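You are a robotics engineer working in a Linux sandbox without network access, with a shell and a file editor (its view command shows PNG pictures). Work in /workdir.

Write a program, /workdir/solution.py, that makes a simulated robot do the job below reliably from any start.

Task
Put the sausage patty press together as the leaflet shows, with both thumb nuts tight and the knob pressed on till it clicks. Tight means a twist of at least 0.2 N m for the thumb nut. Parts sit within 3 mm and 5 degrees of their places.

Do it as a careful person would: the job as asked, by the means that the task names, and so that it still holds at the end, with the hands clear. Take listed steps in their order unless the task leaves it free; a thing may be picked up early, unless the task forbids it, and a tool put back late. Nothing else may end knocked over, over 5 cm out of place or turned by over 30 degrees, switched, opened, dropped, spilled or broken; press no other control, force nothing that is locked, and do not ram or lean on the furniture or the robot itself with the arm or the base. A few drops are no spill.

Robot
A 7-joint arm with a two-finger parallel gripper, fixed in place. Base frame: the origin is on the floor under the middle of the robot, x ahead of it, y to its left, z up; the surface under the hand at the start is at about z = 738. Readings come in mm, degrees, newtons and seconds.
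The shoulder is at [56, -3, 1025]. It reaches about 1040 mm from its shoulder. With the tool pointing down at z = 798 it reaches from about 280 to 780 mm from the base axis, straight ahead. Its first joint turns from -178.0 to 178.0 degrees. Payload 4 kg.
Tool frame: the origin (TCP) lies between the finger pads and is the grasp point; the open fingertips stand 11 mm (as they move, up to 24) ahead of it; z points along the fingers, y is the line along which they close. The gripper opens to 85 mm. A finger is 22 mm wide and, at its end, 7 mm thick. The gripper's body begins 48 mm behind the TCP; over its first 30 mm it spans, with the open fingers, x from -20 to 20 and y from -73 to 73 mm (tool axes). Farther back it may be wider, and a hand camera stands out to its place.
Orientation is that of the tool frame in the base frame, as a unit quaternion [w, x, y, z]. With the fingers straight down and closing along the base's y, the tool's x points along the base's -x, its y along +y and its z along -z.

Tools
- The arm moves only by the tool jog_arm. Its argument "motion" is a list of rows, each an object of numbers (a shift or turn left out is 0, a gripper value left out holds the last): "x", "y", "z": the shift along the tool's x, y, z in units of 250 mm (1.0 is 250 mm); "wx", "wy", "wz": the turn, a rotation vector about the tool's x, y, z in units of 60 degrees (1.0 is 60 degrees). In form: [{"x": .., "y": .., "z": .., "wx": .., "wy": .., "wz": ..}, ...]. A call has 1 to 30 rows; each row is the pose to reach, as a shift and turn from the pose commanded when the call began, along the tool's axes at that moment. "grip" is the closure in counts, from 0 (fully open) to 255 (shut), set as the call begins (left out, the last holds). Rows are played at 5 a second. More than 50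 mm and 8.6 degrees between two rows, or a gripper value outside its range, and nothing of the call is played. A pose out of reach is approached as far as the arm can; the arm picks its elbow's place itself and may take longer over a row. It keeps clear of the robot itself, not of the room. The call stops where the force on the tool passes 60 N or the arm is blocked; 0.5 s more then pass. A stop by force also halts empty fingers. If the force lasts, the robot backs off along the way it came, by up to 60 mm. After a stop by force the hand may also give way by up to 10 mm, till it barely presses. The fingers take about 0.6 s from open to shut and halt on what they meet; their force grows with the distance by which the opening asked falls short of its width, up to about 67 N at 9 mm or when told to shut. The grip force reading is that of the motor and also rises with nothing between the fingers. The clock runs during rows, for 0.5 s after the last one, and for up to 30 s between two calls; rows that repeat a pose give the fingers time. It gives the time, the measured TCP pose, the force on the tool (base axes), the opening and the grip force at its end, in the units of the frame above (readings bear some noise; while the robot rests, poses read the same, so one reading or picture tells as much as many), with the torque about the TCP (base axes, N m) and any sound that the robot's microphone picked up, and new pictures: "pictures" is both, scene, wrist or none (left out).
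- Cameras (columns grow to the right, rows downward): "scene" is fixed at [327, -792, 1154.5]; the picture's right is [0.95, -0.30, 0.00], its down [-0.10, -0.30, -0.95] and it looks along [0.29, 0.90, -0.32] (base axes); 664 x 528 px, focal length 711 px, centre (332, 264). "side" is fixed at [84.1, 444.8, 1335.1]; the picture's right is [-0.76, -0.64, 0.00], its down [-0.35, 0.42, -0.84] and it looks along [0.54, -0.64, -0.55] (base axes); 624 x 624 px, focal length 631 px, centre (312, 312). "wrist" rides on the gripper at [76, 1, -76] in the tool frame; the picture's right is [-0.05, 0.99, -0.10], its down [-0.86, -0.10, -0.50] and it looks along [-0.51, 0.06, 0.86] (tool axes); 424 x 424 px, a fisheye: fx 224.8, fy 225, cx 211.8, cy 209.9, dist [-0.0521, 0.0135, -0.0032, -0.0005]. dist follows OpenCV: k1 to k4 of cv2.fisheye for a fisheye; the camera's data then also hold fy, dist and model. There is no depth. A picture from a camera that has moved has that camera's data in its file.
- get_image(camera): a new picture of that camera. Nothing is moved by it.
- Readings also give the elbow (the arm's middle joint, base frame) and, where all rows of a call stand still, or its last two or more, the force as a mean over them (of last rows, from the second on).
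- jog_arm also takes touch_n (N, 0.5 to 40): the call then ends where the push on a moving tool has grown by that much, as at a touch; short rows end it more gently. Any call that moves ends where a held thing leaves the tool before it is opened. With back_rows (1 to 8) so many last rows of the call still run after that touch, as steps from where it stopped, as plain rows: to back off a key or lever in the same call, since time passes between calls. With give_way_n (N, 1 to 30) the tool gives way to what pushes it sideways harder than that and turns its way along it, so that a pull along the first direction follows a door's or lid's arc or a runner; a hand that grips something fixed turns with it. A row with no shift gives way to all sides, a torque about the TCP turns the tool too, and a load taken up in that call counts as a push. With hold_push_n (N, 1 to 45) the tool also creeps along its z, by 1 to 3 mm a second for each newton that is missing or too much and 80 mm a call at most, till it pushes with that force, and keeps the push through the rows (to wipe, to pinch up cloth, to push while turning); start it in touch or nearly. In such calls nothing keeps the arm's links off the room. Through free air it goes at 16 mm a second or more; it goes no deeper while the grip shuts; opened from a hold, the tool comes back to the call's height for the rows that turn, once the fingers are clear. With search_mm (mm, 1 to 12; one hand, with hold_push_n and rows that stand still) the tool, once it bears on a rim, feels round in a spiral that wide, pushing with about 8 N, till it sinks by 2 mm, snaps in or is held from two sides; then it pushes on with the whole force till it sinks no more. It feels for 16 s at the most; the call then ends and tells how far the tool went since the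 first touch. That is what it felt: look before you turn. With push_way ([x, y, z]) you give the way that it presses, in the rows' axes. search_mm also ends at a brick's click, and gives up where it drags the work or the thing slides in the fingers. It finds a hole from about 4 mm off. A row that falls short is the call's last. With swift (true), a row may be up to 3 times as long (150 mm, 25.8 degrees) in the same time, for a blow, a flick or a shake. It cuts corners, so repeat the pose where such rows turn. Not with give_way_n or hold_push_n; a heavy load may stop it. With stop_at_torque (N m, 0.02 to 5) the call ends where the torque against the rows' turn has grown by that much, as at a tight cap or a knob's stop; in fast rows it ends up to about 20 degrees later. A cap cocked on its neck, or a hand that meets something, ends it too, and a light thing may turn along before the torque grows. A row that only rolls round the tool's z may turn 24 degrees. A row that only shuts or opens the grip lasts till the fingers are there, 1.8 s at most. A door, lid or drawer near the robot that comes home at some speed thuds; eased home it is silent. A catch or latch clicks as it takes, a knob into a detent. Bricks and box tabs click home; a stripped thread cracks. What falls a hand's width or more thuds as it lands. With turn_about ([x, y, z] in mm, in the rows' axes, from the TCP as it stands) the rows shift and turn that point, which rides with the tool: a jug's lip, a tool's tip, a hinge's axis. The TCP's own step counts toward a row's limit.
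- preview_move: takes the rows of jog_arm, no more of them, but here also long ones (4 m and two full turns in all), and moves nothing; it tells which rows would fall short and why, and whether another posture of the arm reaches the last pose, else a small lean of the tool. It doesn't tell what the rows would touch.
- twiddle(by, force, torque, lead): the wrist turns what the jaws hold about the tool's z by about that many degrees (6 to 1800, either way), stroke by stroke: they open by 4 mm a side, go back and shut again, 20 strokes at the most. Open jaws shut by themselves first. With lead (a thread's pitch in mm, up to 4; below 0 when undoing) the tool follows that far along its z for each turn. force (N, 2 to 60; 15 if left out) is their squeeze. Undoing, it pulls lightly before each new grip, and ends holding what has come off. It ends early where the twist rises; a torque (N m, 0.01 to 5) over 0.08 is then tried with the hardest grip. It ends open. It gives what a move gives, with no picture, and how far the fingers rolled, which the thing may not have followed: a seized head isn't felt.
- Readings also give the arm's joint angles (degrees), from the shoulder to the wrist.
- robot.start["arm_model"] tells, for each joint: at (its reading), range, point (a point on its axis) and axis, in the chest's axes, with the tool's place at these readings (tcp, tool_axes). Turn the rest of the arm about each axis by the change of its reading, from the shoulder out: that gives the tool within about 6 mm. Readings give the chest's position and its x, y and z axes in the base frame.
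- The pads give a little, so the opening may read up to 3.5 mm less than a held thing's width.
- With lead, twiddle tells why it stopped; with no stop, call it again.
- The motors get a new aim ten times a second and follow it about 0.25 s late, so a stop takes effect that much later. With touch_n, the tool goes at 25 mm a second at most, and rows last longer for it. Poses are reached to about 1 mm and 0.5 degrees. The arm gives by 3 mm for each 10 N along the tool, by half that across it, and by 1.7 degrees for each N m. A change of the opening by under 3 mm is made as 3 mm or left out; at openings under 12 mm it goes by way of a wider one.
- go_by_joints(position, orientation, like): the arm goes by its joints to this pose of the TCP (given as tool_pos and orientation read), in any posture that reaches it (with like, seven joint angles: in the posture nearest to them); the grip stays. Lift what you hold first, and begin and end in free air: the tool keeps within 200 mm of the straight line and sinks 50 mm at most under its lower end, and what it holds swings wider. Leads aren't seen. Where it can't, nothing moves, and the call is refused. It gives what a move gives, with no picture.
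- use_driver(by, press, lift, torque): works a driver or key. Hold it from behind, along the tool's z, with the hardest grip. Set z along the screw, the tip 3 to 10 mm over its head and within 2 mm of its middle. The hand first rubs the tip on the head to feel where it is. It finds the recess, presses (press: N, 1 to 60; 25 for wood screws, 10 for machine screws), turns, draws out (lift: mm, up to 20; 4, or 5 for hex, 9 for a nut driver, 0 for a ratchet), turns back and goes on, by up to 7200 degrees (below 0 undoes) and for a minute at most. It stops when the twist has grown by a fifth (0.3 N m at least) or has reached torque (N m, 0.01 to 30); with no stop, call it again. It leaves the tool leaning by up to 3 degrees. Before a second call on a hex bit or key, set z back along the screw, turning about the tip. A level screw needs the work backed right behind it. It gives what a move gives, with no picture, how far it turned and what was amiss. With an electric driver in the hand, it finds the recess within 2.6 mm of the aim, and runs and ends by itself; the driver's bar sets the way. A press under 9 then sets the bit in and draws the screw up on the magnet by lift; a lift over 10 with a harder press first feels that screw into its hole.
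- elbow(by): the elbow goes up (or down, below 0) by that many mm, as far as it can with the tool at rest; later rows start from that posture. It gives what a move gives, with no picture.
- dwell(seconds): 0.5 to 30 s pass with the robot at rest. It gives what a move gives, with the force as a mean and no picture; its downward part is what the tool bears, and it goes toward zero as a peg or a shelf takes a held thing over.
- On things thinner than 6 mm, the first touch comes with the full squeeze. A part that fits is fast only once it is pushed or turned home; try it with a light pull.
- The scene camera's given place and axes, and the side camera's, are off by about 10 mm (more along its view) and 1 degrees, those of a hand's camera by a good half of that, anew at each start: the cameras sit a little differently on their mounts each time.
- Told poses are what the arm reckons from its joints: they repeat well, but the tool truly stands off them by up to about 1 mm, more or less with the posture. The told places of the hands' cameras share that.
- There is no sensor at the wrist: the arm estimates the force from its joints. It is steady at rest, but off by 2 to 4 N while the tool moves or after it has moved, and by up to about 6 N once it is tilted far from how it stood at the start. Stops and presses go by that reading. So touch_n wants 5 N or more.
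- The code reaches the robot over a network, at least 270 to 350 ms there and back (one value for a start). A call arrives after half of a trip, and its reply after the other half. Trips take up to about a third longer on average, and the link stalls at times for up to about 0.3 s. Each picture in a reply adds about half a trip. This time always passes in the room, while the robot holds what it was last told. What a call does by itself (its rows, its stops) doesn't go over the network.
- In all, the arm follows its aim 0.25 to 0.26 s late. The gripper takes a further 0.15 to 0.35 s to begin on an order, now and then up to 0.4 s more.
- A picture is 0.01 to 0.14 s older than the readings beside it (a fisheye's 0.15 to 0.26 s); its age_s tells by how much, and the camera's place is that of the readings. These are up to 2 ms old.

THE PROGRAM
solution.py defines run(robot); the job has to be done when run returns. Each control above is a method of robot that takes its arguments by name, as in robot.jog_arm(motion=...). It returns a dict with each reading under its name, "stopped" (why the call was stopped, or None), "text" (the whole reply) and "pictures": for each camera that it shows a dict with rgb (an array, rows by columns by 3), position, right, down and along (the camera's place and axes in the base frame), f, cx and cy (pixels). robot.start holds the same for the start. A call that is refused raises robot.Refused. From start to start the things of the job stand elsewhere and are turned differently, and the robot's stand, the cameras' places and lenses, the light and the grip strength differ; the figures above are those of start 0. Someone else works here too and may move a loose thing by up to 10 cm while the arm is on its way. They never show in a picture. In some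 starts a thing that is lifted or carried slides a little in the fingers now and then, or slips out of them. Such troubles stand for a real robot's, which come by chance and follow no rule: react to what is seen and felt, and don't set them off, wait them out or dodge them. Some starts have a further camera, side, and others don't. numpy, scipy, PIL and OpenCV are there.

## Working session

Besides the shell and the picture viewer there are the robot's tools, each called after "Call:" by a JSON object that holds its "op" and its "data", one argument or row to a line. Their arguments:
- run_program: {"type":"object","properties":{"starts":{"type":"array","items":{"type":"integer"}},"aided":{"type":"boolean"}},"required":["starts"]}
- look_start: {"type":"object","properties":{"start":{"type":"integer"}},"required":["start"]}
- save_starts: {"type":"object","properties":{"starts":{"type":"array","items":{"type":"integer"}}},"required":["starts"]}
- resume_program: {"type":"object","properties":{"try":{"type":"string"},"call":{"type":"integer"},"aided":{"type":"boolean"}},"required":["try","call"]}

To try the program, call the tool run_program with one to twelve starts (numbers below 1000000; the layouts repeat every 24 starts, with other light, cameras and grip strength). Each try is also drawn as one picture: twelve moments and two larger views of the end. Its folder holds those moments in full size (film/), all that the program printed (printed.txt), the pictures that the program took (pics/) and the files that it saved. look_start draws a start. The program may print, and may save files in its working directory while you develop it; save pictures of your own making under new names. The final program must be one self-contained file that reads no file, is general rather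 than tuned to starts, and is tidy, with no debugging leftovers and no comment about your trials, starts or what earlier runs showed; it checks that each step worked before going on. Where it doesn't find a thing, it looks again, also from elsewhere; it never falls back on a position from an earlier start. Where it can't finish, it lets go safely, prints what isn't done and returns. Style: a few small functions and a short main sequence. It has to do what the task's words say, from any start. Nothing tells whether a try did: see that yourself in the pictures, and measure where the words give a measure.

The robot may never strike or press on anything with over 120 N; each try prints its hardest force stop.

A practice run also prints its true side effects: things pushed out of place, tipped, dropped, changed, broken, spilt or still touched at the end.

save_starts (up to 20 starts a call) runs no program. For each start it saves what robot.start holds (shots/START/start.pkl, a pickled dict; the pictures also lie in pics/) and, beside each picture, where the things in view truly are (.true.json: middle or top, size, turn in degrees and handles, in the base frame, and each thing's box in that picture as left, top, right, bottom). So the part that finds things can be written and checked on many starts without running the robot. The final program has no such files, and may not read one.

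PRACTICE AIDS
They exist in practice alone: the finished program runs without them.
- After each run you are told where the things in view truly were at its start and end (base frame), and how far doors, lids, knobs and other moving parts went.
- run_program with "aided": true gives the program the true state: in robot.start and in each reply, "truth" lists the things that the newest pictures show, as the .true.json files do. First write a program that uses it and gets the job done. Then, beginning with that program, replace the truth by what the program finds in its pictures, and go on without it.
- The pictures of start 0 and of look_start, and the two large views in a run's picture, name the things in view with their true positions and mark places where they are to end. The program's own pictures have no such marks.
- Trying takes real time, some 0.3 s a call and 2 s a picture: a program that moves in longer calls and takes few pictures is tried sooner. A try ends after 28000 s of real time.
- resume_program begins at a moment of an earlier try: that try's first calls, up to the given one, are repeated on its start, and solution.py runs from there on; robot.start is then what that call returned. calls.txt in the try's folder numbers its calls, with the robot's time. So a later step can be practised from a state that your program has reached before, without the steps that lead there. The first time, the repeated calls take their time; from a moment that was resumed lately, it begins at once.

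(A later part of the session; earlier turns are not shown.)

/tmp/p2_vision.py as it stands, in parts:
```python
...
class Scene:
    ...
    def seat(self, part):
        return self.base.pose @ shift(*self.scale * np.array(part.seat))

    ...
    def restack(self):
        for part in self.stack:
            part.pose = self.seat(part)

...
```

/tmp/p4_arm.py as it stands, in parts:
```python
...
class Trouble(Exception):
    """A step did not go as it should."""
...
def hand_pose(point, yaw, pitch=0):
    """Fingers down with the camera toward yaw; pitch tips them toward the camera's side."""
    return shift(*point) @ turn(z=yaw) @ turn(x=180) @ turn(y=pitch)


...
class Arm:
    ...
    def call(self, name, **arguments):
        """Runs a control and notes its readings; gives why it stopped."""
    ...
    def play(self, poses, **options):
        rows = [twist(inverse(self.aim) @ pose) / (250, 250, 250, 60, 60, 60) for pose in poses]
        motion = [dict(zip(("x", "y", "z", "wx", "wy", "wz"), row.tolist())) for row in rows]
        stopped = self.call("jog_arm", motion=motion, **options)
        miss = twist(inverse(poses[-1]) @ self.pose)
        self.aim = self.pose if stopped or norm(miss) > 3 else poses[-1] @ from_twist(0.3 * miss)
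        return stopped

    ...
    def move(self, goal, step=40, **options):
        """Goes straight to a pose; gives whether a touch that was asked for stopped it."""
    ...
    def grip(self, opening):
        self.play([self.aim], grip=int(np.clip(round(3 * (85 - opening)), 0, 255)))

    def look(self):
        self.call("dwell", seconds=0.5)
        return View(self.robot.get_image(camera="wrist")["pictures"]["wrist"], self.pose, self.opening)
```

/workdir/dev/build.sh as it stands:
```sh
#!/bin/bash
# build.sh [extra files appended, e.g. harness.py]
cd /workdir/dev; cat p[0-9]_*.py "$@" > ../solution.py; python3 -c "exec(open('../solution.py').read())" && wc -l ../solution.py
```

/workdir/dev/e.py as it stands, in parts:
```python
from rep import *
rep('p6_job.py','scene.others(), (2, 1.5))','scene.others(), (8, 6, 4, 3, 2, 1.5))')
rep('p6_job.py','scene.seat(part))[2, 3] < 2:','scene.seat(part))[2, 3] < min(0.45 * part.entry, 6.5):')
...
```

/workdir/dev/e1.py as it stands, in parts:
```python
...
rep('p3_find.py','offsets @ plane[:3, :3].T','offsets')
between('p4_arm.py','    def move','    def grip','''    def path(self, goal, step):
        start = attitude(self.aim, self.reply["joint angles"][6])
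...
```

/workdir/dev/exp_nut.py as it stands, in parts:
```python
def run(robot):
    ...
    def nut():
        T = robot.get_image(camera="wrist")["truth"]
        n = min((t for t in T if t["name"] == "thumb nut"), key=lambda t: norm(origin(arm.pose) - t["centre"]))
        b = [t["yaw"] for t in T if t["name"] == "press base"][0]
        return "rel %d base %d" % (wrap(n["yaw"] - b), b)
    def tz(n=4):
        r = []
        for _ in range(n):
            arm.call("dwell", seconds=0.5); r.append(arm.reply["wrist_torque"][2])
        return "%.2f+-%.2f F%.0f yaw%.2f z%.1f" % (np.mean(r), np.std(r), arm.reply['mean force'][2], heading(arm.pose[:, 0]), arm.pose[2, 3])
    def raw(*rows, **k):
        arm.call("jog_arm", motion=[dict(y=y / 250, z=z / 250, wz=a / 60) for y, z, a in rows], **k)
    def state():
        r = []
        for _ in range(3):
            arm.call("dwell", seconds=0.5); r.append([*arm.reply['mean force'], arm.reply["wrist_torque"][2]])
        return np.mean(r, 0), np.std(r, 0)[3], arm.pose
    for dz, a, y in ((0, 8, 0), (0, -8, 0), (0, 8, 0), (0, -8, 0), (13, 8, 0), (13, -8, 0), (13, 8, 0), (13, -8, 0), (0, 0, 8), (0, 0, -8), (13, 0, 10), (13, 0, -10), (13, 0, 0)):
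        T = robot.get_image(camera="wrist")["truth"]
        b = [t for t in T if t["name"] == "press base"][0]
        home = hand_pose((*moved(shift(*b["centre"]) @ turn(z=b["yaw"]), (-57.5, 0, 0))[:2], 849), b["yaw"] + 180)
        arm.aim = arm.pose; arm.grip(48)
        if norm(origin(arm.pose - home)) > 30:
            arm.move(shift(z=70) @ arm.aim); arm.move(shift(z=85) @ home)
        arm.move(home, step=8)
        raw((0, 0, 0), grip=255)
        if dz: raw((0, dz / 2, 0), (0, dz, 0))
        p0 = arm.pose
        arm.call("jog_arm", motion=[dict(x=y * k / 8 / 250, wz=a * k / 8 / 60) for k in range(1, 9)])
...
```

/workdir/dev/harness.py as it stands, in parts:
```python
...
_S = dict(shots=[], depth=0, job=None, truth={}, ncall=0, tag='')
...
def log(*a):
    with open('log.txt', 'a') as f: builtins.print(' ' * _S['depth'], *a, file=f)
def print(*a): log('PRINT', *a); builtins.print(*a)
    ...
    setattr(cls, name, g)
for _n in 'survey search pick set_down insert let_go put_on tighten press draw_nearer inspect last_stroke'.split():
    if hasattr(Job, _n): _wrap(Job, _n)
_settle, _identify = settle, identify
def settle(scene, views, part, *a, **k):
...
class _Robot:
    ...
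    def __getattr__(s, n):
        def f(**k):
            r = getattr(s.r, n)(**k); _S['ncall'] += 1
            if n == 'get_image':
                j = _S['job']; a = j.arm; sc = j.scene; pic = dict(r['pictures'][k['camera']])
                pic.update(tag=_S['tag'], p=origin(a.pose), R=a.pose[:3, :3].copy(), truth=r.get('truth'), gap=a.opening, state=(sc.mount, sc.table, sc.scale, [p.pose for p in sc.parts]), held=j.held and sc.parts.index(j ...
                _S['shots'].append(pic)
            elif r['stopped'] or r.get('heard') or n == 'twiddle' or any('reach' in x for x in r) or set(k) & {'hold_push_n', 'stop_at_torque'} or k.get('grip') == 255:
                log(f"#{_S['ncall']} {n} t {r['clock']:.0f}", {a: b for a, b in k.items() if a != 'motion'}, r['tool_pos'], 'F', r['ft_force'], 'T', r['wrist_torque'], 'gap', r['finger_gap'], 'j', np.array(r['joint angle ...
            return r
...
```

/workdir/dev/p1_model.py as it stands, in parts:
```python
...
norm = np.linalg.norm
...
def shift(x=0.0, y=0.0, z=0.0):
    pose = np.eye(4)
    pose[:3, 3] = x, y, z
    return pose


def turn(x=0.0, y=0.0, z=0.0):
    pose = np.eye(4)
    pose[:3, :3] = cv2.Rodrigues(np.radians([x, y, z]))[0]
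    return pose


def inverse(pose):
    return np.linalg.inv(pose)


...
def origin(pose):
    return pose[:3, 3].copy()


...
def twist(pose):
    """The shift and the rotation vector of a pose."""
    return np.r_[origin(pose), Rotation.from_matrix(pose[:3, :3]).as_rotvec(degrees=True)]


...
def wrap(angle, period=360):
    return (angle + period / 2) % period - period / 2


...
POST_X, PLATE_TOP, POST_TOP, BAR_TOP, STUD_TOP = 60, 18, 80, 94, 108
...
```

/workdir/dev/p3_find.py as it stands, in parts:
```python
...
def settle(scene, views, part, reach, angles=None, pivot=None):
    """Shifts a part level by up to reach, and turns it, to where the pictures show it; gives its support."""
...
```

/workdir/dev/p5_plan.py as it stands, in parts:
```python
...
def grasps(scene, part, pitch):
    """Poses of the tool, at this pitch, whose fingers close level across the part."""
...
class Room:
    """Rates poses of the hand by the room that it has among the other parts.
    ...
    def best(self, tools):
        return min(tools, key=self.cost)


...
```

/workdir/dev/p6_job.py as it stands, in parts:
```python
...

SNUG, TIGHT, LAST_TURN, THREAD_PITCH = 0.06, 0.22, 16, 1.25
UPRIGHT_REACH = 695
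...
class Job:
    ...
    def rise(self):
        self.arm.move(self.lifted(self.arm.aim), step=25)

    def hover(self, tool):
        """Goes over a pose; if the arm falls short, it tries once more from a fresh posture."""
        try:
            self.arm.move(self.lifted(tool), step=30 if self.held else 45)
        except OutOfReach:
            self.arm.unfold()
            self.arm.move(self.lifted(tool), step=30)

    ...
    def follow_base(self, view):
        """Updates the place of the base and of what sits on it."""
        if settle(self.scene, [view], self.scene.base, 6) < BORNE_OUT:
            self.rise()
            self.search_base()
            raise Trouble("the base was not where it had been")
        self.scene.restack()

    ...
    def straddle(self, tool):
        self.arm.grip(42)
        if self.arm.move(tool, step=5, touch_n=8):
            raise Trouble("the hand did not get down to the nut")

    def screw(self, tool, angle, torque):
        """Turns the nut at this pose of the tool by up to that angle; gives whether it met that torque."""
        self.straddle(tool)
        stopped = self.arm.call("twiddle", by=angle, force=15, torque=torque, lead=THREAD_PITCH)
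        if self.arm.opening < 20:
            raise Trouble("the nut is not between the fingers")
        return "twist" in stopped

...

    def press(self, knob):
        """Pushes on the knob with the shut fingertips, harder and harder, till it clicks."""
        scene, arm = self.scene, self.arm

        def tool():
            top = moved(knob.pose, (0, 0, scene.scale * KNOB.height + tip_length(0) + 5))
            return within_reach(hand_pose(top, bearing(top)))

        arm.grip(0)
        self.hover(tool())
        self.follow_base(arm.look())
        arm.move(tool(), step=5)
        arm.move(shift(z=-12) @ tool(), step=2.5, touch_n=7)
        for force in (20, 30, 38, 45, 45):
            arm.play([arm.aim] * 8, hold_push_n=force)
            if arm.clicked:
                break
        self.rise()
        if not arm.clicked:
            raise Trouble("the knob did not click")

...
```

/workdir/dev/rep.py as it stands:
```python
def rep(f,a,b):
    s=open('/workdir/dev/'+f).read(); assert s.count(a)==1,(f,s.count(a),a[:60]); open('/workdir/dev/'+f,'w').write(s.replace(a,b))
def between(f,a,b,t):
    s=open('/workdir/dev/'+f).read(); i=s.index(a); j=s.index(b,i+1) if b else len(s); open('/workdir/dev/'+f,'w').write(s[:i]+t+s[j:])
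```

```bash
cd /workdir/dev && cp p6_job.py p6_job.v036 && cat rep.py && python3 - <<'EOF'
from rep import *
rep('p6_job.py','SNUG, TIGHT, LAST_TURN, THREAD_PITCH = 0.06, 0.22, 16, 1.25','SNUG, TIGHT, THREAD_PITCH = 0.06, 0.24, 1.25')
s=open('p6_job.py').read()
a=s.index('    def screw(self'); b=s.index('    def press(self')
s=s[:a]+'''    def run_down(self, tool):
        """Spins the nut at this pose of the tool down its stud till it is snug."""
        for _ in range(6):
            self.straddle(tool)
            stopped = self.arm.call("twiddle", by=720, force=15, torque=SNUG, lead=THREAD_PITCH)
            if self.arm.opening < 20:
                raise Trouble("the nut is not between the fingers")
            if "twist" in stopped:
                return
        raise Trouble("the nut does not run down")

    def wrench(self, tool, angle):
        """Turns the snug nut on while pressing the base to the table; gives the torque that it then held.

        The push is light at first, for pads that slip easily, and then firm, for a base that does.
        """
        arm = self.arm
        self.straddle(shift(z=-2) @ tool)
        arm.grip(0)
        for push in (11, 20):
            arm.play([arm.aim] * 6 + [arm.aim @ turn(z=k + 1) for k in range(angle // 2)], hold_push_n=push)
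        held = arm.torque()
        arm.grip(42)
        return held - arm.torque()

    def base_swing(self, nut):
        """Finds how far the base has swung round this nut."""
        scene, before = self.scene, self.scene.base.pose
        self.rise()
        settle(scene, [self.arm.look()], scene.base, 8, range(-180, 180, 2), nut)
        return abs(twist(inverse(before) @ scene.base.pose)[5])

    def tighten(self, nut):
        """Runs a nut down and turns it on till it holds the torque, or takes the pressed base round with it."""
        scene = self.scene
        hold = inverse(nut.pose) @ shift(z=-4.5) @ Room(scene, nut, 45).best(grasps(scene, nut, 0))
        self.hover(nut.pose @ hold)
        self.follow_base(self.arm.look())
        self.run_down(nut.pose @ hold)
        for angle in (18, 8, 8, 8):
            torque, swing = self.wrench(nut.pose @ hold, angle), self.base_swing(nut)
            if torque > TIGHT or swing > 3:
                nut.seat = (*nut.seat[:2], BAR_TOP)
                return scene.restack()
        raise Trouble(f"the {nut.name} did not come tight")

'''+s[b:]
open('p6_job.py','w').write(s)
rep('p4_arm.py','''    def look(self):''','''    def torque(self):
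        """The torque on the tool about the vertical, as the mean of a few readings."""
        readings = [self.reply["wrist_torque"][2]]
        for _ in range(2):
            self.call("dwell", seconds=0.5)
            readings.append(self.reply["wrist_torque"][2])
        return np.mean(readings)

    def look(self):''')
s=open('harness.py').read()
s=s.replace("inspect last_stroke'","inspect wrench'")
s=s.replace("_settle, _identify =",'''def _rel(self):
    T = self.arm.robot.r.get_image(camera='wrist').get('truth') if self.arm.robot.start.get('truth') else None
    if not T: return ''
    _S['ncall'] += 1
    try:
        n = min((t for t in T if t["name"] == "thumb nut"), key=lambda t: norm(origin(self.arm.pose) - t["centre"]))
        b = [t["yaw"] for t in T if t["name"] == "press base"][0]
        return "rel %d base %d" % (wrap(n["yaw"] - b), b)
    except Exception: return '?'
_wrench = Job.wrench
def _w(self, *a):
    r0 = _rel(self); _S['tz'] = []; t = _wrench(self, *a); log('WRENCH', a[1], '%.2f' % t, _S['tz'][-7:-2], r0, '->', _rel(self)); return t
Job.wrench = _w
_settle, _identify =''')
s=s.replace("_S['ncall'] += 1\n            if n == 'get_image':","_S['ncall'] += 1\n            if 'wrist_torque' in r: _S.setdefault('tz', []).append(r['wrist_torque'][2])\n            if n == 'get_image':")
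open('harness.py','w').write(s)
EOF
./build.sh harness.py; grep -n "def settle" -A32 p3_find.py p2_vision.py | cut -d- -f3- | head -50
```

```text
def rep(f,a,b):
    s=open('/workdir/dev/'+f).read(); assert s.count(a)==1,(f,s.count(a),a[:60]); open('/workdir/dev/'+f,'w').write(s.replace(a,b))
def between(f,a,b,t):
    s=open('/workdir/dev/'+f).read(); i=s.index(a); j=s.index(b,i+1) if b else len(s); open('/workdir/dev/'+f,'w').write(s[:i]+t+s[j:])
1235 ../solution.py
p3_find.py:68:def settle(scene, views, part, reach, angles=None, pivot=None):
    """Shifts a part level by up to reach, and turns it, to where the pictures show it; gives its support."""
    angles = angles or ((0,) if part.shape.round else range(-4, 5))
    middle, start, votes = (pivot or part).middle(scene), part.pose, []
    offsets = level_grid((0, 0), reach, 0, 1.5).reshape(-1, 3)

    def apply(values):
        part.pose = shift(*middle + (*values[:2], 0)) @ turn(z=values[2]) @ shift(*-middle) @ start
        if part is scene.base:
            scene.restack()

    for angle in angles:
        apply((0, 0, angle))
        votes.append(scene.support(views, part, offsets))
    i, j = np.unravel_index(np.argmax(votes), np.shape(votes))
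    best = np.r_[offsets[j, :2], angles[i]]
    scene.fit(views, scene.group(part), lambda values: apply(best + values), (3, 3, min(max(angles), 3)), (2.5, 1.5))
    return scene.support(views, part)[0]


def likeliest(scene, views, part, poses):
    """Settles a part from each of these poses and keeps the one that explains the most edges."""
    rated = []
    for part.pose in poses:
        beyond_chance = settle(scene, views, part, 6) - 0.35
        rated.append((beyond_chance * sum(len(scene.outline(view, part)[0]) for view in views), part.pose))
    part.pose = max(rated, key=lambda pair: pair[0])[1]


def prop_up(scene, views, part):
    """Lets a part that touches another rise and tilt, if the pictures bear that out better."""
    middle, flat, before = shift(*part.middle(scene)), part.pose, scene.support(views, part)[0]
```

Call:
{"op": "run_program", "data": {
  "starts": [1031,1032,1049,1033,1040,1046],
  "aided": true
}}

```text
start 1031: the program ran to its end; ended at 957 s after 311 calls; force stops 0; side effects: none; picture: runs/048_start1031/film.png
truly, at the start (base frame, mm): press base middle [523.0, 157.0, 801.0], turned 59.0 degrees; grooved disc middle [483.0, 24.0, 755.0], turned -108.0 degrees; patty ring middle [673.0, 284.0, 766.0], turned 1.0 degrees; plunger middle [472.0, 329.0, 801.0], turned 66.0 degrees; cross bar middle [736.0, 110.0, 756.0], turned 71.0 degrees; thumb nut middle [546.0, 376.0, 757.0], turned 113.0 degrees; thumb nut middle [544.0, -25.0, 757.0], turned 42.0 degrees; press knob middle [663.0, -48.0, 766.0], turned -87.0 degrees; sausage patty middle [615.0, -137.0, 760.0], turned -149.0 degrees; sausage patty middle [691.0, -129.0, 760.0], turned -79.0 degrees; small sheet pan middle [695.0, -167.0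, 753.0], turned -84.0 degrees; biscuit bottom middle [623.0, -215.0, 760.0], turned -174.0 degrees; sausage patty middle [768.0, -120.0, 760.0], turned -9.0 degrees; biscuit bottom middle [700.0, -206.0, 760.0], turned -104.0 degrees; biscuit bottom middle [776.0, -198.0, 760.0], turned -34.0 degrees
truly, at the end (base frame, mm): press base middle [522.0, 162.0, 801.0], turned 54.0 degrees; grooved disc middle [523.0, 162.0, 772.0], turned -144.0 degrees; patty ring middle [522.0, 163.0, 784.0], turned -5.0 degrees; plunger middle [523.0, 163.0, 831.0], turned 44.0 degrees; cross bar middle [523.0, 162.0, 833.0], turned 54.0 degrees; thumb nut middle [556.0, 209.0, 847.0], turned -59.0 degrees; thumb nut middle [488.0, 115.0, 847.0], turned 80.0 degrees; press knob middle [523.0, 163.0, 888.0], turned 176.0 degrees; sausage patty middle [615.0, -137.0, 760.0], turned -149.0 degrees; sausage patty middle [691.0, -129.0, 760.0], turned -79.0 degrees
Trying again: the held thing left the tool.
The press is put together: both nuts are tight and the knob has clicked.

start 1032: the program ran to its end; ended at 895 s after 285 calls; force stops 0; side effects: none; picture: runs/048_start1032/film.png
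truly, at the start (base frame, mm): press base middle [533.0, 10.0, 790.0], turned -160.0 degrees; grooved disc middle [713.0, 87.0, 745.0], turned 108.0 degrees; patty ring middle [731.0, -54.0, 755.0], turned -10.0 degrees; plunger middle [526.0, 171.0, 790.0], turned 13.0 degrees; cross bar middle [695.0, -231.0, 745.0], turned 3.0 degrees; thumb nut middle [431.0, -124.0, 746.0], turned -105.0 degrees; thumb nut middle [565.0, -123.0, 746.0], turned -166.0 degrees; press knob middle [632.0, -111.0, 755.0], turned -117.0 degrees; sausage patty middle [579.0, -387.0, 748.0], turned -137.0 degrees; biscuit bottom middle [602.0, -460.0, 749.0], turned -162.0 degrees; sausage patty middle [651.0, -364.0, 748.0], turned -67.0 degrees; small sheet pan middle [663.0, -400.0, 742.0], turned -72.0 degrees
truly, at the end (base frame, mm): press base middle [538.0, 19.0, 790.0], turned -173.0 degrees; grooved disc middle [538.0, 19.0, 762.0], turned -169.0 degrees; patty ring middle [538.0, 19.0, 773.0], turned 27.0 degrees; plunger middle [538.0, 19.0, 819.0], turned -11.0 degrees; cross bar middle [538.0, 19.0, 821.0], turned 7.0 degrees; thumb nut middle [481.0, 11.0, 836.0], turned -163.0 degrees; thumb nut middle [595.0, 26.0, 836.0], turned 149.0 degrees; press knob middle [538.0, 19.0, 876.0], turned -93.0 degrees
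The press is put together: both nuts are tight and the knob has clicked.

start 1049: the program ran to its end; ended at 1048 s after 352 calls; force stops 0; side effects: none; picture: runs/048_start1049/film.png
truly, at the start (base frame, mm): press base middle [636.0, 249.0, 783.0], turned -99.0 degrees; grooved disc middle [819.0, 85.0, 739.0], turned 72.0 degrees; patty ring middle [472.0, 79.0, 750.0], turned 99.0 degrees; plunger middle [768.0, 282.0, 783.0], turned 13.0 degrees; cross bar middle [639.0, 84.0, 740.0], turned 0.0 degrees; thumb nut middle [738.0, 201.0, 741.0], turned 94.0 degrees; thumb nut middle [544.0, 266.0, 741.0], turned -90.0 degrees; press knob middle [450.0, 298.0, 750.0], turned -62.0 degrees; biscuit bottom middle [595.0, -133.0, 744.0], turned 171.0 degrees; sausage patty middle [607.0, -60.0, 744.0], turned -164.0 degrees; biscuit bottom middle [673.0, -145.0, 744.0], turned -119.0 degrees; sausage patty middle [685.0, -72.0, 744.0], turned -94.0 degrees; small sheet pan middle [679.0, -109.0, 737.0], turned -99.0 degrees; biscuit bottom middle [750.0, -158.0, 744.0], turned -49.0 degrees; sausage patty middle [762.0, -85.0, 744.0], turned -24.0 degrees
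truly, at the end (base frame, mm): press base middle [636.0, 249.0, 783.0], turned -99.0 degrees; grooved disc middle [637.0, 250.0, 756.0], turned 108.0 degrees; patty ring middle [637.0, 250.0, 767.0], turned 119.0 degrees; plunger middle [637.0, 250.0, 812.0], turned 3.0 degrees; cross bar middle [636.0, 249.0, 814.0], turned 81.0 degrees; thumb nut middle [628.0, 195.0, 828.0], turned 34.0 degrees; thumb nut middle [645.0, 304.0, 828.0], turned 59.0 degrees; press knob middle [637.0, 250.0, 867.0], turned 19.0 degrees; sausage patty middle [607.0, -60.0, 744.0], turned -164.0 degrees; sausage patty middle [685.0, -72.0, 744.0], turned -94.0 degrees; leaflet middle [966.0, 218.0, 857.0], turned -90.0 degrees; biscuit bottom middle [595.0, -133.0, 744.0], turned 171.0 degrees; small sheet pan middle [679.0, -109.0, 737.0], turned -99.0 degrees
Trying again: the held thing left the tool.
The press is put together: both nuts are tight and the knob has clicked.

start 1033: the program ran to its end; ended at 869 s after 281 calls; force stops 0; side effects: none; picture: runs/048_start1033/film.png
truly, at the start (base frame, mm): press base middle [626.0, 115.0, 785.0], turned -117.0 degrees; grooved disc middle [494.0, 22.0, 741.0], turned 36.0 degrees; patty ring middle [763.0, 60.0, 752.0], turned 3.0 degrees; plunger middle [480.0, 179.0, 785.0], turned -21.0 degrees; cross bar middle [739.0, -70.0, 742.0], turned 34.0 degrees; thumb nut middle [424.0, -22.0, 743.0], turned -177.0 degrees; thumb nut middle [539.0, 291.0, 743.0], turned -86.0 degrees; press knob middle [570.0, -49.0, 751.0], turned 103.0 degrees
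truly, at the end (base frame, mm): press base middle [626.0, 116.0, 785.0], turned -118.0 degrees; grooved disc middle [627.0, 116.0, 758.0], turned -21.0 degrees; patty ring middle [627.0, 116.0, 768.0], turned 21.0 degrees; plunger middle [627.0, 117.0, 814.0], turned -19.0 degrees; cross bar middle [626.0, 116.0, 816.0], turned 62.0 degrees; thumb nut middle [601.0, 66.0, 829.0], turned -64.0 degrees; thumb nut middle [652.0, 165.0, 829.0], turned 112.0 degrees; press knob middle [627.0, 117.0, 869.0], turned 135.0 degrees; sausage patty middle [586.0, -189.0, 745.0], turned -154.0 degrees; sausage patty middle [666.0, -187.0, 745.0], turned -84.0 degrees; leaflet middle [922.0, 212.0, 862.0], turned -93.0 degrees; sausage patty middle [747.0, -186.0, 745.0], turned -14.0 degrees; small sheet pan middle [667.0, -225.0, 739.0], turned -89.0 degrees
The press is put together: both nuts are tight and the knob has clicked.

start 1040: the program ran to its end; ended at 1595 s after 597 calls; force stops 0; side effects: none; picture: runs/048_start1040/film.png
truly, at the start (base frame, mm): press base middle [623.0, 203.0, 798.0], turned -89.0 degrees; grooved disc middle [748.0, 144.0, 754.0], turned -155.0 degrees; patty ring middle [486.0, 330.0, 764.0], turned -125.0 degrees; plunger middle [490.0, 537.0, 798.0], turned -11.0 degrees; cross bar middle [679.0, 380.0, 754.0], turned -100.0 degrees; thumb nut middle [497.0, 190.0, 755.0], turned 7.0 degrees; thumb nut middle [568.0, 457.0, 755.0], turned -169.0 degrees; press knob middle [595.0, 545.0, 764.0], turned 90.0 degrees; sausage patty middle [568.0, -13.0, 757.0], turned -165.0 degrees; biscuit bottom middle [554.0, -89.0, 759.0], turned 170.0 degrees; sausage patty middle [647.0, -27.0, 757.0], turned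 -95.0 degrees; small sheet pan middle [640.0, -65.0, 751.0], turned -100.0 degrees; biscuit bottom middle [633.0, -103.0, 759.0], turned -120.0 degrees; sausage patty middle [726.0, -41.0, 757.0], turned -25.0 degrees
truly, at the end (base frame, mm): press base middle [625.0, 202.0, 798.0], turned -90.0 degrees; grooved disc middle [625.0, 203.0, 770.0], turned 115.0 degrees; patty ring middle [626.0, 203.0, 781.0], turned -132.0 degrees; plunger middle [626.0, 203.0, 826.0], turned -41.0 degrees; cross bar middle [626.0, 202.0, 828.0], turned -90.0 degrees; thumb nut middle [625.0, 147.0, 842.0], turned 14.0 degrees; thumb nut middle [625.0, 258.0, 842.0], turned -147.0 degrees; press knob middle [626.0, 203.0, 882.0], turned -51.0 degrees; sausage patty middle [568.0, -13.0, 757.0], turned -165.0 degrees; sausage patty middle [647.0, -27.0, 757.0], turned -95.0 degrees; biscuit bottom middle [554.0, -89.0, 759.0], turned 170.0 degrees; small sheet pan middle [640.0, -65.0, 751.0], turned -100.0 degrees; sausage patty middle [726.0, -41.0, 757.0], turned -25.0 degrees; biscuit bottom middle [633.0, -103.0, 759.0], turned -120.0 degrees; leaflet middle [891.0, 304.0, 871.0], turned -86.0 degrees; biscuit bottom middle [713.0, -117.0, 759.0], turned -50.0 degrees
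Trying again: the patty ring has slid in the fingers.
Trying again: the cross bar has slid in the fingers.
Trying again: the first thumb nut did not come tight.
Trying again: the second thumb nut did not come tight.
Trying again: the held thing left the tool.
The press is put together: both nuts are tight and the knob has clicked.

start 1046: the program ran to its end; ended at 1436 s after 570 calls; force stops 0; side effects: none; picture: runs/048_start1046/film.png
truly, at the start (base frame, mm): press base middle [691.0, 215.0, 798.0], turned -8.0 degrees; grooved disc middle [750.0, 80.0, 751.0], turned -87.0 degrees; patty ring middle [496.0, -59.0, 762.0], turned -93.0 degrees; plunger middle [576.0, 347.0, 798.0], turned -154.0 degrees; cross bar middle [465.0, 106.0, 751.0], turned 61.0 degrees; thumb nut middle [607.0, 432.0, 752.0], turned 174.0 degrees; thumb nut middle [566.0, 188.0, 752.0], turned 95.0 degrees; press knob middle [684.0, 434.0, 762.0], turned 34.0 degrees
truly, at the end (base frame, mm): press base middle [672.0, 211.0, 798.0], turned -10.0 degrees; grooved disc middle [672.0, 212.0, 769.0], turned 158.0 degrees; patty ring middle [673.0, 212.0, 780.0], turned -58.0 degrees; plunger middle [672.0, 212.0, 829.0], turned -167.0 degrees; cross bar middle [671.0, 212.0, 831.0], turned -11.0 degrees; thumb nut middle [613.0, 222.0, 846.0], turned 151.0 degrees; thumb nut middle [730.0, 200.0, 846.0], turned -155.0 degrees; press knob middle [672.0, 212.0, 889.0], turned 9.0 degrees; leaflet middle [909.0, 272.0, 872.0], turned -82.0 degrees; sausage patty middle [702.0, -51.0, 755.0], turned -67.0 degrees; sausage patty middle [626.0, -76.0, 755.0], turned -137.0 degrees; sausage patty middle [777.0, -26.0, 755.0], turned 3.0 degrees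; small sheet pan middle [714.0, -88.0, 748.0], turned -72.0 degrees; biscuit bottom middle [726.0, -125.0, 755.0], turned -92.0 degrees; biscuit bottom middle [651.0, -149.0, 755.0], turned -162.0 degrees; biscuit bottom middle [802.0, -100.0, 755.0], turned -22.0 degrees
Trying again: the patty ring has slid in the fingers.
Trying again: the cross bar has slid in the fingers.
Trying again: the held thing left the tool.
The press is put together: both nuts are tight and the knob has clicked.
```

```bash
cd /workdir/dev && for d in ../runs/048_*; do echo $d; grep WRENCH $d/log.txt; done; grep -A4 "> wrench" ../runs/048_start1040/log.txt | grep "#" | head -9 | cut -c1-130
```

```text
../runs/048_start1031
  WRENCH 18 0.33 [0.14, 0.29, 0.16, -0.1, -0.21] rel 42 base 59 -> rel 26 base 59
  WRENCH 18 0.35 [0.19, 0.2, 0.23, 0.23, -0.13] rel -100 base 58 -> rel -113 base 54
../runs/048_start1032
  WRENCH 18 0.25 [0.18, 0.24, 0.15, 0.14, -0.08] rel 23 base -160 -> rel 10 base -162
  WRENCH 18 0.21 [0.14, 0.27, 0.19, -0.08, -0.09] rel -31 base -163 -> rel -38 base -173
../runs/048_start1033
  WRENCH 18 0.36 [0.23, 0.46, 0.44, 0.3, 0.04] rel 64 base -118 -> rel 53 base -118
  WRENCH 18 0.28 [0.26, 0.49, 0.34, 0.28, 0.09] rel -119 base -117 -> rel -130 base -118
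../runs/048_start1040
  WRENCH 18 0.17 [0.17, 0.29, 0.27, 0.0, 0.02] rel 118 base -89 -> rel 113 base -89
  WRENCH 8 0.15 [0.35, 0.19, 0.17, 0.15, 0.01] rel 113 base -89 -> rel 110 base -89
  WRENCH 8 0.06 [0.33, 0.18, 0.16, 0.17, 0.09] rel 110 base -89 -> rel 109 base -89
  WRENCH 8 0.13 [0.4, 0.26, 0.22, 0.24, 0.12] rel 109 base -89 -> rel 108 base -89
  WRENCH 18 0.31 [0.35, 0.43, 0.32, 0.47, 0.09] rel 104 base -89 -> rel 104 base -89
  WRENCH 18 0.19 [0.24, 0.36, 0.23, 0.1, 0.05] rel -47 base -89 -> rel -51 base -89
  WRENCH 8 0.02 [0.29, 0.06, 0.01, 0.05, 0.02] rel -51 base -89 -> rel -52 base -89
  WRENCH 8 0.08 [0.28, 0.17, 0.16, 0.17, 0.08] rel -52 base -89 -> rel -52 base -89
  WRENCH 8 -0.02 [0.46, 0.14, 0.08, 0.07, 0.11] rel -52 base -89 -> rel -53 base -90
  WRENCH 18 0.31 [0.35, 0.43, 0.34, 0.29, 0.04] rel -56 base -90 -> rel -57 base -90
../runs/048_start1046
  WRENCH 18 0.38 [0.19, 0.62, 0.37, 0.29, 0.04] rel -128 base -11 -> rel -144 base -11
  WRENCH 18 0.12 [0.39, 0.28, 0.24, 0.16, 0.11] rel 177 base -10 -> rel 168 base -10
  WRENCH 8 0.41 [0.29, 0.78, 0.56, 0.23, 0.11] rel 168 base -10 -> rel 161 base -10
../runs/048_start1049
  WRENCH 18 0.35 [0.12, 0.16, 0.21, -0.03, -0.24] rel 145 base -99 -> rel 133 base -99
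  WRENCH 18 0.10 [0.02, -0.05, -0.13, -0.16, -0.21] rel 174 base -99 -> rel 166 base -99
  WRENCH 8 0.23 [0.13, 0.23, 0.16, 0.12, -0.05] rel 166 base -99 -> rel 162 base -99
  WRENCH 8 0.34 [0.29, 0.3, 0.27, 0.1, -0.12] rel 162 base -99 -> rel 158 base -99
   #298 jog_arm t 757 {'grip': 255} [625.0, 147.2, 862.7] F [-1.7, 5.2, 3.1] T [-0.71, -0.13, 0.15] gap 27.5 j [ -0.6  62.5 -14.8]
   #299 jog_arm t 760 {'hold_push_n': 11} [625.0, 147.1, 862.0] F [-2.8, 3.6, 10.5] T [-0.52, 0.0, 0.17] gap 27.5 j [  1.4  62.1 -
   #300 jog_arm t 764 {'hold_push_n': 20} [626.7, 146.3, 858.4] F [-4.2, 1.0, 20.1] T [-0.41, 0.22, 0.29] gap 27.2 j [  3.8  62.3 
   #314 jog_arm t 793 {'grip': 255} [625.5, 146.9, 861.8] F [-0.3, 3.1, 2.1] T [-0.42, 0.11, 0.19] gap 27.5 j [ -0.4  62.7 -14.5] 
   #315 jog_arm t 796 {'hold_push_n': 11} [625.6, 146.9, 861.7] F [-4.0, 0.8, 10.5] T [-0.33, -0.14, 0.35] gap 27.5 j [  0.5  62.6
   #316 jog_arm t 798 {'hold_push_n': 20} [626.4, 146.9, 859.3] F [-3.9, 3.8, 17.1] T [-0.65, 0.23, 0.19] gap 27.5 j [  1.6  62.6 
   #330 jog_arm t 826 {'grip': 255} [626.1, 146.9, 862.0] F [-1.0, 2.4, 1.5] T [-0.54, -0.07, -0.05] gap 27.5 j [ -0.2  63.3 -14.5
   #331 jog_arm t 829 {'hold_push_n': 11} [626.4, 146.8, 861.8] F [-3.0, 0.0, 10.6] T [-0.46, 0.23, 0.33] gap 27.5 j [  0.7  62.9 
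   #332 jog_arm t 832 {'hold_push_n': 20} [627.0, 146.5, 859.7] F [-4.6, 1.6, 18.6] T [-0.71, 0.25, 0.18] gap 27.5 j [  1.7  62.3 
```

```bash
cd /workdir/dev; grep -n "twiddle\|> wrench" ../runs/048_start1040/log.txt | cut -c1-30,110-260 | head -12; sed -n 292,300p ../runs/048_start1040/calls.txt; python3 - <<'EOF'
s=open('exp_nut0.py').read()
a=s.index("    home = hand_pose")
s=s[:a]+'''    home = hand_pose((*origin(arm.pose)[:2], 862.5), 0)
    print(nut())
    for push, a, rate in ((0, 6, 1), (0, 6, 1), (0, 12, 1), (0, 12, 1), (0, 12, 3), (0, 12, 3), (11, 24, 8), (11, 24, 8), (0, 24, 8), (0, 24, 8), (11, 40, 20), (0, 40, 20), (0, 12, 1)):
        arm.aim = arm.pose; arm.grip(42); arm.move(home, step=5)
        raw((0, 0, 0), grip=255); g = arm.reply['grasp_force']
        raw(*[(0, 0, 0)] * 6 * bool(push), *[(0, 0, k + rate) for k in range(0, a, rate)], **(dict(hold_push_n=push) if push else {}))
        first = arm.reply["wrist_torque"][2]
        print(push, a, rate, g, 'first', first, 'held', tz(2), end=' | '); raw((0, 0, 0), grip=129); print('open', tz(1)[:5], nut())
'''
open('exp_nut.py','w').write(s)
EOF
./build.sh exp_nut.py
```

```text
140:  #285 twiddle t 570 {'by', 1.7, 2.3] T [-0.35, -0.22, -0.07] gap 41.2 j [  41.5   68.4 -162.7] None  710.0 
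141:  #288 twiddle t 646 {'by', 3.0, -1.0] T [-0.66, -0.06, 0.03] gap 41.6 j [ -0.6  64.3 -14.4] None  720.0 
142:  #291 twiddle t 718 {'by', 0.7, 1.0] T [-0.17, -0.26, 0.1] gap 41.6 j [ -0.3  61.9 -15.8] None  720.0 
143:  #294 twiddle t 751 {'by', 2.7, 0.9] T [-0.52, -0.02, 0.04] gap 41.6 j [ 14.3  62.9 -67.6] the twist at the wrist rose to the torque asked for  285.0 
144:  > wrench call 295
150:  > wrench call 311
156:  > wrench call 327
162:  > wrench call 343
172:  #366 twiddle t 910 {'by' 2.8, 1.2] T [-0.76, 0.25, -0.09] gap 41.2 j [  0.2  63.2 -14.4] the twist at the wrist rose to the torque asked for   
173:  > wrench call 367
195:  #412 twiddle t 1056 {'by4, 2.5, 0.4] T [-0.59, -0.06, -0.03] gap 41.2 j [  30.6   71.2 -143.9] None  720.0 
196:  #415 twiddle t 1122 {'by4, 2.3, 0.9] T [-0.57, 0.09, 0.02] gap 41.2 j [  30.    72.  -144.4] None  720.0 
292 718.5 s jog_arm
293 719.5 s jog_arm
294 751.0 s twiddle
295 751.4 s get_image
296 752.6 s jog_arm
297 755.2 s jog_arm
298 756.7 s jog_arm
299 760.5 s jog_arm
300 764.4 s jog_arm
1181 ../solution.py
```

Call:
{"op": "resume_program", "data": {
  "try": "runs/048_start1040",
  "call": 297,
  "aided": true
}}

```text
start 1040: the program ran to its end; ended at 923 s after 122 calls; force stops 0; side effects: the hand isn't clear of press plunger; picture: runs/049_start1040/film.png
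truly, at the start (base frame, mm): press base middle [623.0, 203.0, 798.0], turned -89.0 degrees; grooved disc middle [748.0, 144.0, 754.0], turned -155.0 degrees; patty ring middle [486.0, 330.0, 764.0], turned -125.0 degrees; plunger middle [490.0, 537.0, 798.0], turned -11.0 degrees; cross bar middle [679.0, 380.0, 754.0], turned -100.0 degrees; thumb nut middle [497.0, 190.0, 755.0], turned 7.0 degrees; thumb nut middle [568.0, 457.0, 755.0], turned -169.0 degrees; press knob middle [595.0, 545.0, 764.0], turned 90.0 degrees; sausage patty middle [568.0, -13.0, 757.0], turned -165.0 degrees; biscuit bottom middle [554.0, -89.0, 759.0], turned 170.0 degrees; sausage patty middle [647.0, -27.0, 757.0], turned -95.0 degrees; small sheet pan middle [640.0, -65.0, 751.0], turned -100.0 degrees; biscuit bottom middle [633.0, -103.0, 759.0], turned -120.0 degrees; sausage patty middle [726.0, -41.0, 757.0], turned -25.0 degrees
truly, at the end (base frame, mm): press base middle [623.0, 202.0, 798.0], turned -90.0 degrees; grooved disc middle [624.0, 203.0, 770.0], turned 115.0 degrees; patty ring middle [624.0, 203.0, 781.0], turned -132.0 degrees; plunger middle [624.0, 203.0, 826.0], turned -41.0 degrees; cross bar middle [623.0, 202.0, 828.0], turned -89.0 degrees; thumb nut middle [624.0, 147.0, 842.0], turned 11.0 degrees; thumb nut middle [568.0, 457.0, 755.0], turned -169.0 degrees; press knob middle [595.0, 545.0, 764.0], turned 90.0 degrees; sausage patty middle [568.0, -13.0, 757.0], turned -165.0 degrees; sausage patty middle [647.0, -27.0, 757.0], turned -95.0 degrees; sausage patty middle [726.0, -41.0, 757.0], turned -25.0 degrees; small sheet pan middle [640.0, -65.0, 751.0], turned -100.0 degrees; biscuit bottom middle [554.0, -89.0, 759.0], turned 170.0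 degrees; biscuit bottom middle [633.0, -103.0, 759.0], turned -120.0 degrees; biscuit bottom middle [713.0, -117.0, 759.0], turned -50.0 degrees; leaflet middle [891.0, 304.0, 871.0], turned -86.0 degrees
rel 118 base -89
0 6 1 30.2 first 0.23 held 0.08+-0.07 F0 yaw-5.73 z862.8 | open 0.01+ rel 113 base -89
0 6 1 30.3 first 0.33 held 0.16+-0.12 F1 yaw-5.73 z862.6 | open 0.07+ rel 108 base -89
0 12 1 29.9 first 0.31 held 0.08+-0.05 F2 yaw-11.59 z862.1 | open 0.01+ rel 104 base -89
0 12 1 29.5 first 0.24 held -0.08+-0.10 F2 yaw-11.71 z862.0 | open -0.10 rel 103 base -89
0 12 3 29.7 first 0.36 held 0.33+-0.02 F1 yaw-11.93 z863.5 | open 0.03+ rel 103 base -89
0 12 3 29.9 first 0.32 held 0.27+-0.02 F2 yaw-12.06 z862.0 | open 0.00+ rel 102 base -89
11 24 8 29.9 first 0.08 held 0.01+-0.07 F8 yaw-24.24 z860.9 | open 0.03+ rel 102 base -89
11 24 8 30.2 first 0.21 held 0.21+-0.02 F8 yaw-24.01 z860.4 | open -0.03 rel 102 base -89
0 24 8 29.4 first 0.09 held -0.09+-0.09 F1 yaw-24.24 z863.2 | open -0.06 rel 102 base -89
0 24 8 28.9 first 0.12 held -0.03+-0.03 F1 yaw-24.35 z862.5 | open -0.04 rel 102 base -89
11 40 20 29.7 first 0.42 held 0.29+-0.02 F8 yaw-39.52 z858.9 | open 0.09+ rel 102 base -89
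0 40 20 30.3 first 0.17 held 0.10+-0.01 F2 yaw-39.73 z861.9 | open 0.10+ rel 102 base -90
0 12 1 29.7 first 0.39 held 0.10+-0.14 F2 yaw-12.17 z862.6 | open 0.03+ rel 101 base -90
```

```bash
cd /workdir/dev && python3 - <<'EOF'
from rep import *
rep('p6_job.py','SNUG, TIGHT, THREAD_PITCH = 0.06, 0.24, 1.25\n','SNUG, TIGHT, THREAD_PITCH = 0.06, 0.26, 1.25\nLAST_STROKES = ((11, 2), (6, 10), (6, 20))  # degrees of turn, newtons of push\n')
between('p6_job.py','    def wrench(self','    def base_swing','''    def wrench(self, tool, angle, push):
        """Turns the snug nut on with the hardest grip while pushing down; gives the torque that this took."""
        arm = self.arm
        self.straddle(shift(z=-2) @ tool)
        arm.grip(0)
        arm.play([arm.aim] * 7 + [arm.aim @ turn(z=k + 1) for k in range(angle)], hold_push_n=push)
        loaded = arm.reply["wrist_torque"][2]
        arm.grip(42)
        return loaded - arm.reply["wrist_torque"][2]

''')
between('p6_job.py','    def tighten(self','    def press','''    def tighten(self, nut):
        """Runs a nut down and turns it on till it holds the torque, or takes the pressed base round with it.

        The strokes push ever harder: a light push suits pads that slip easily, a firm one a base that does.
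        """
        scene = self.scene
        hold = inverse(nut.pose) @ shift(z=-4.5) @ Room(scene, nut, 45).best(grasps(scene, nut, 0))
        self.hover(nut.pose @ hold)
        self.follow_base(self.arm.look())
        self.run_down(nut.pose @ hold)
        for _ in range(3):
            torque = max(self.wrench(nut.pose @ hold, *stroke) for stroke in LAST_STROKES)
            if self.base_swing(nut) > 6 or torque > TIGHT:
                nut.seat = (*nut.seat[:2], BAR_TOP)
                return scene.restack()
        raise Trouble(f"the {nut.name} did not come tight")

''')
between('p4_arm.py','    def torque(self)','    def look(self)','')
rep('harness.py',"log('WRENCH', a[1], '%.2f' % t, _S['tz'][-7:-2], r0, '->', _rel(self))","log('WRENCH', *a[1:], '%.2f' % t, r0, '->', _rel(self))")
EOF
./build.sh harness.py
```

```text
1227 ../solution.py
```

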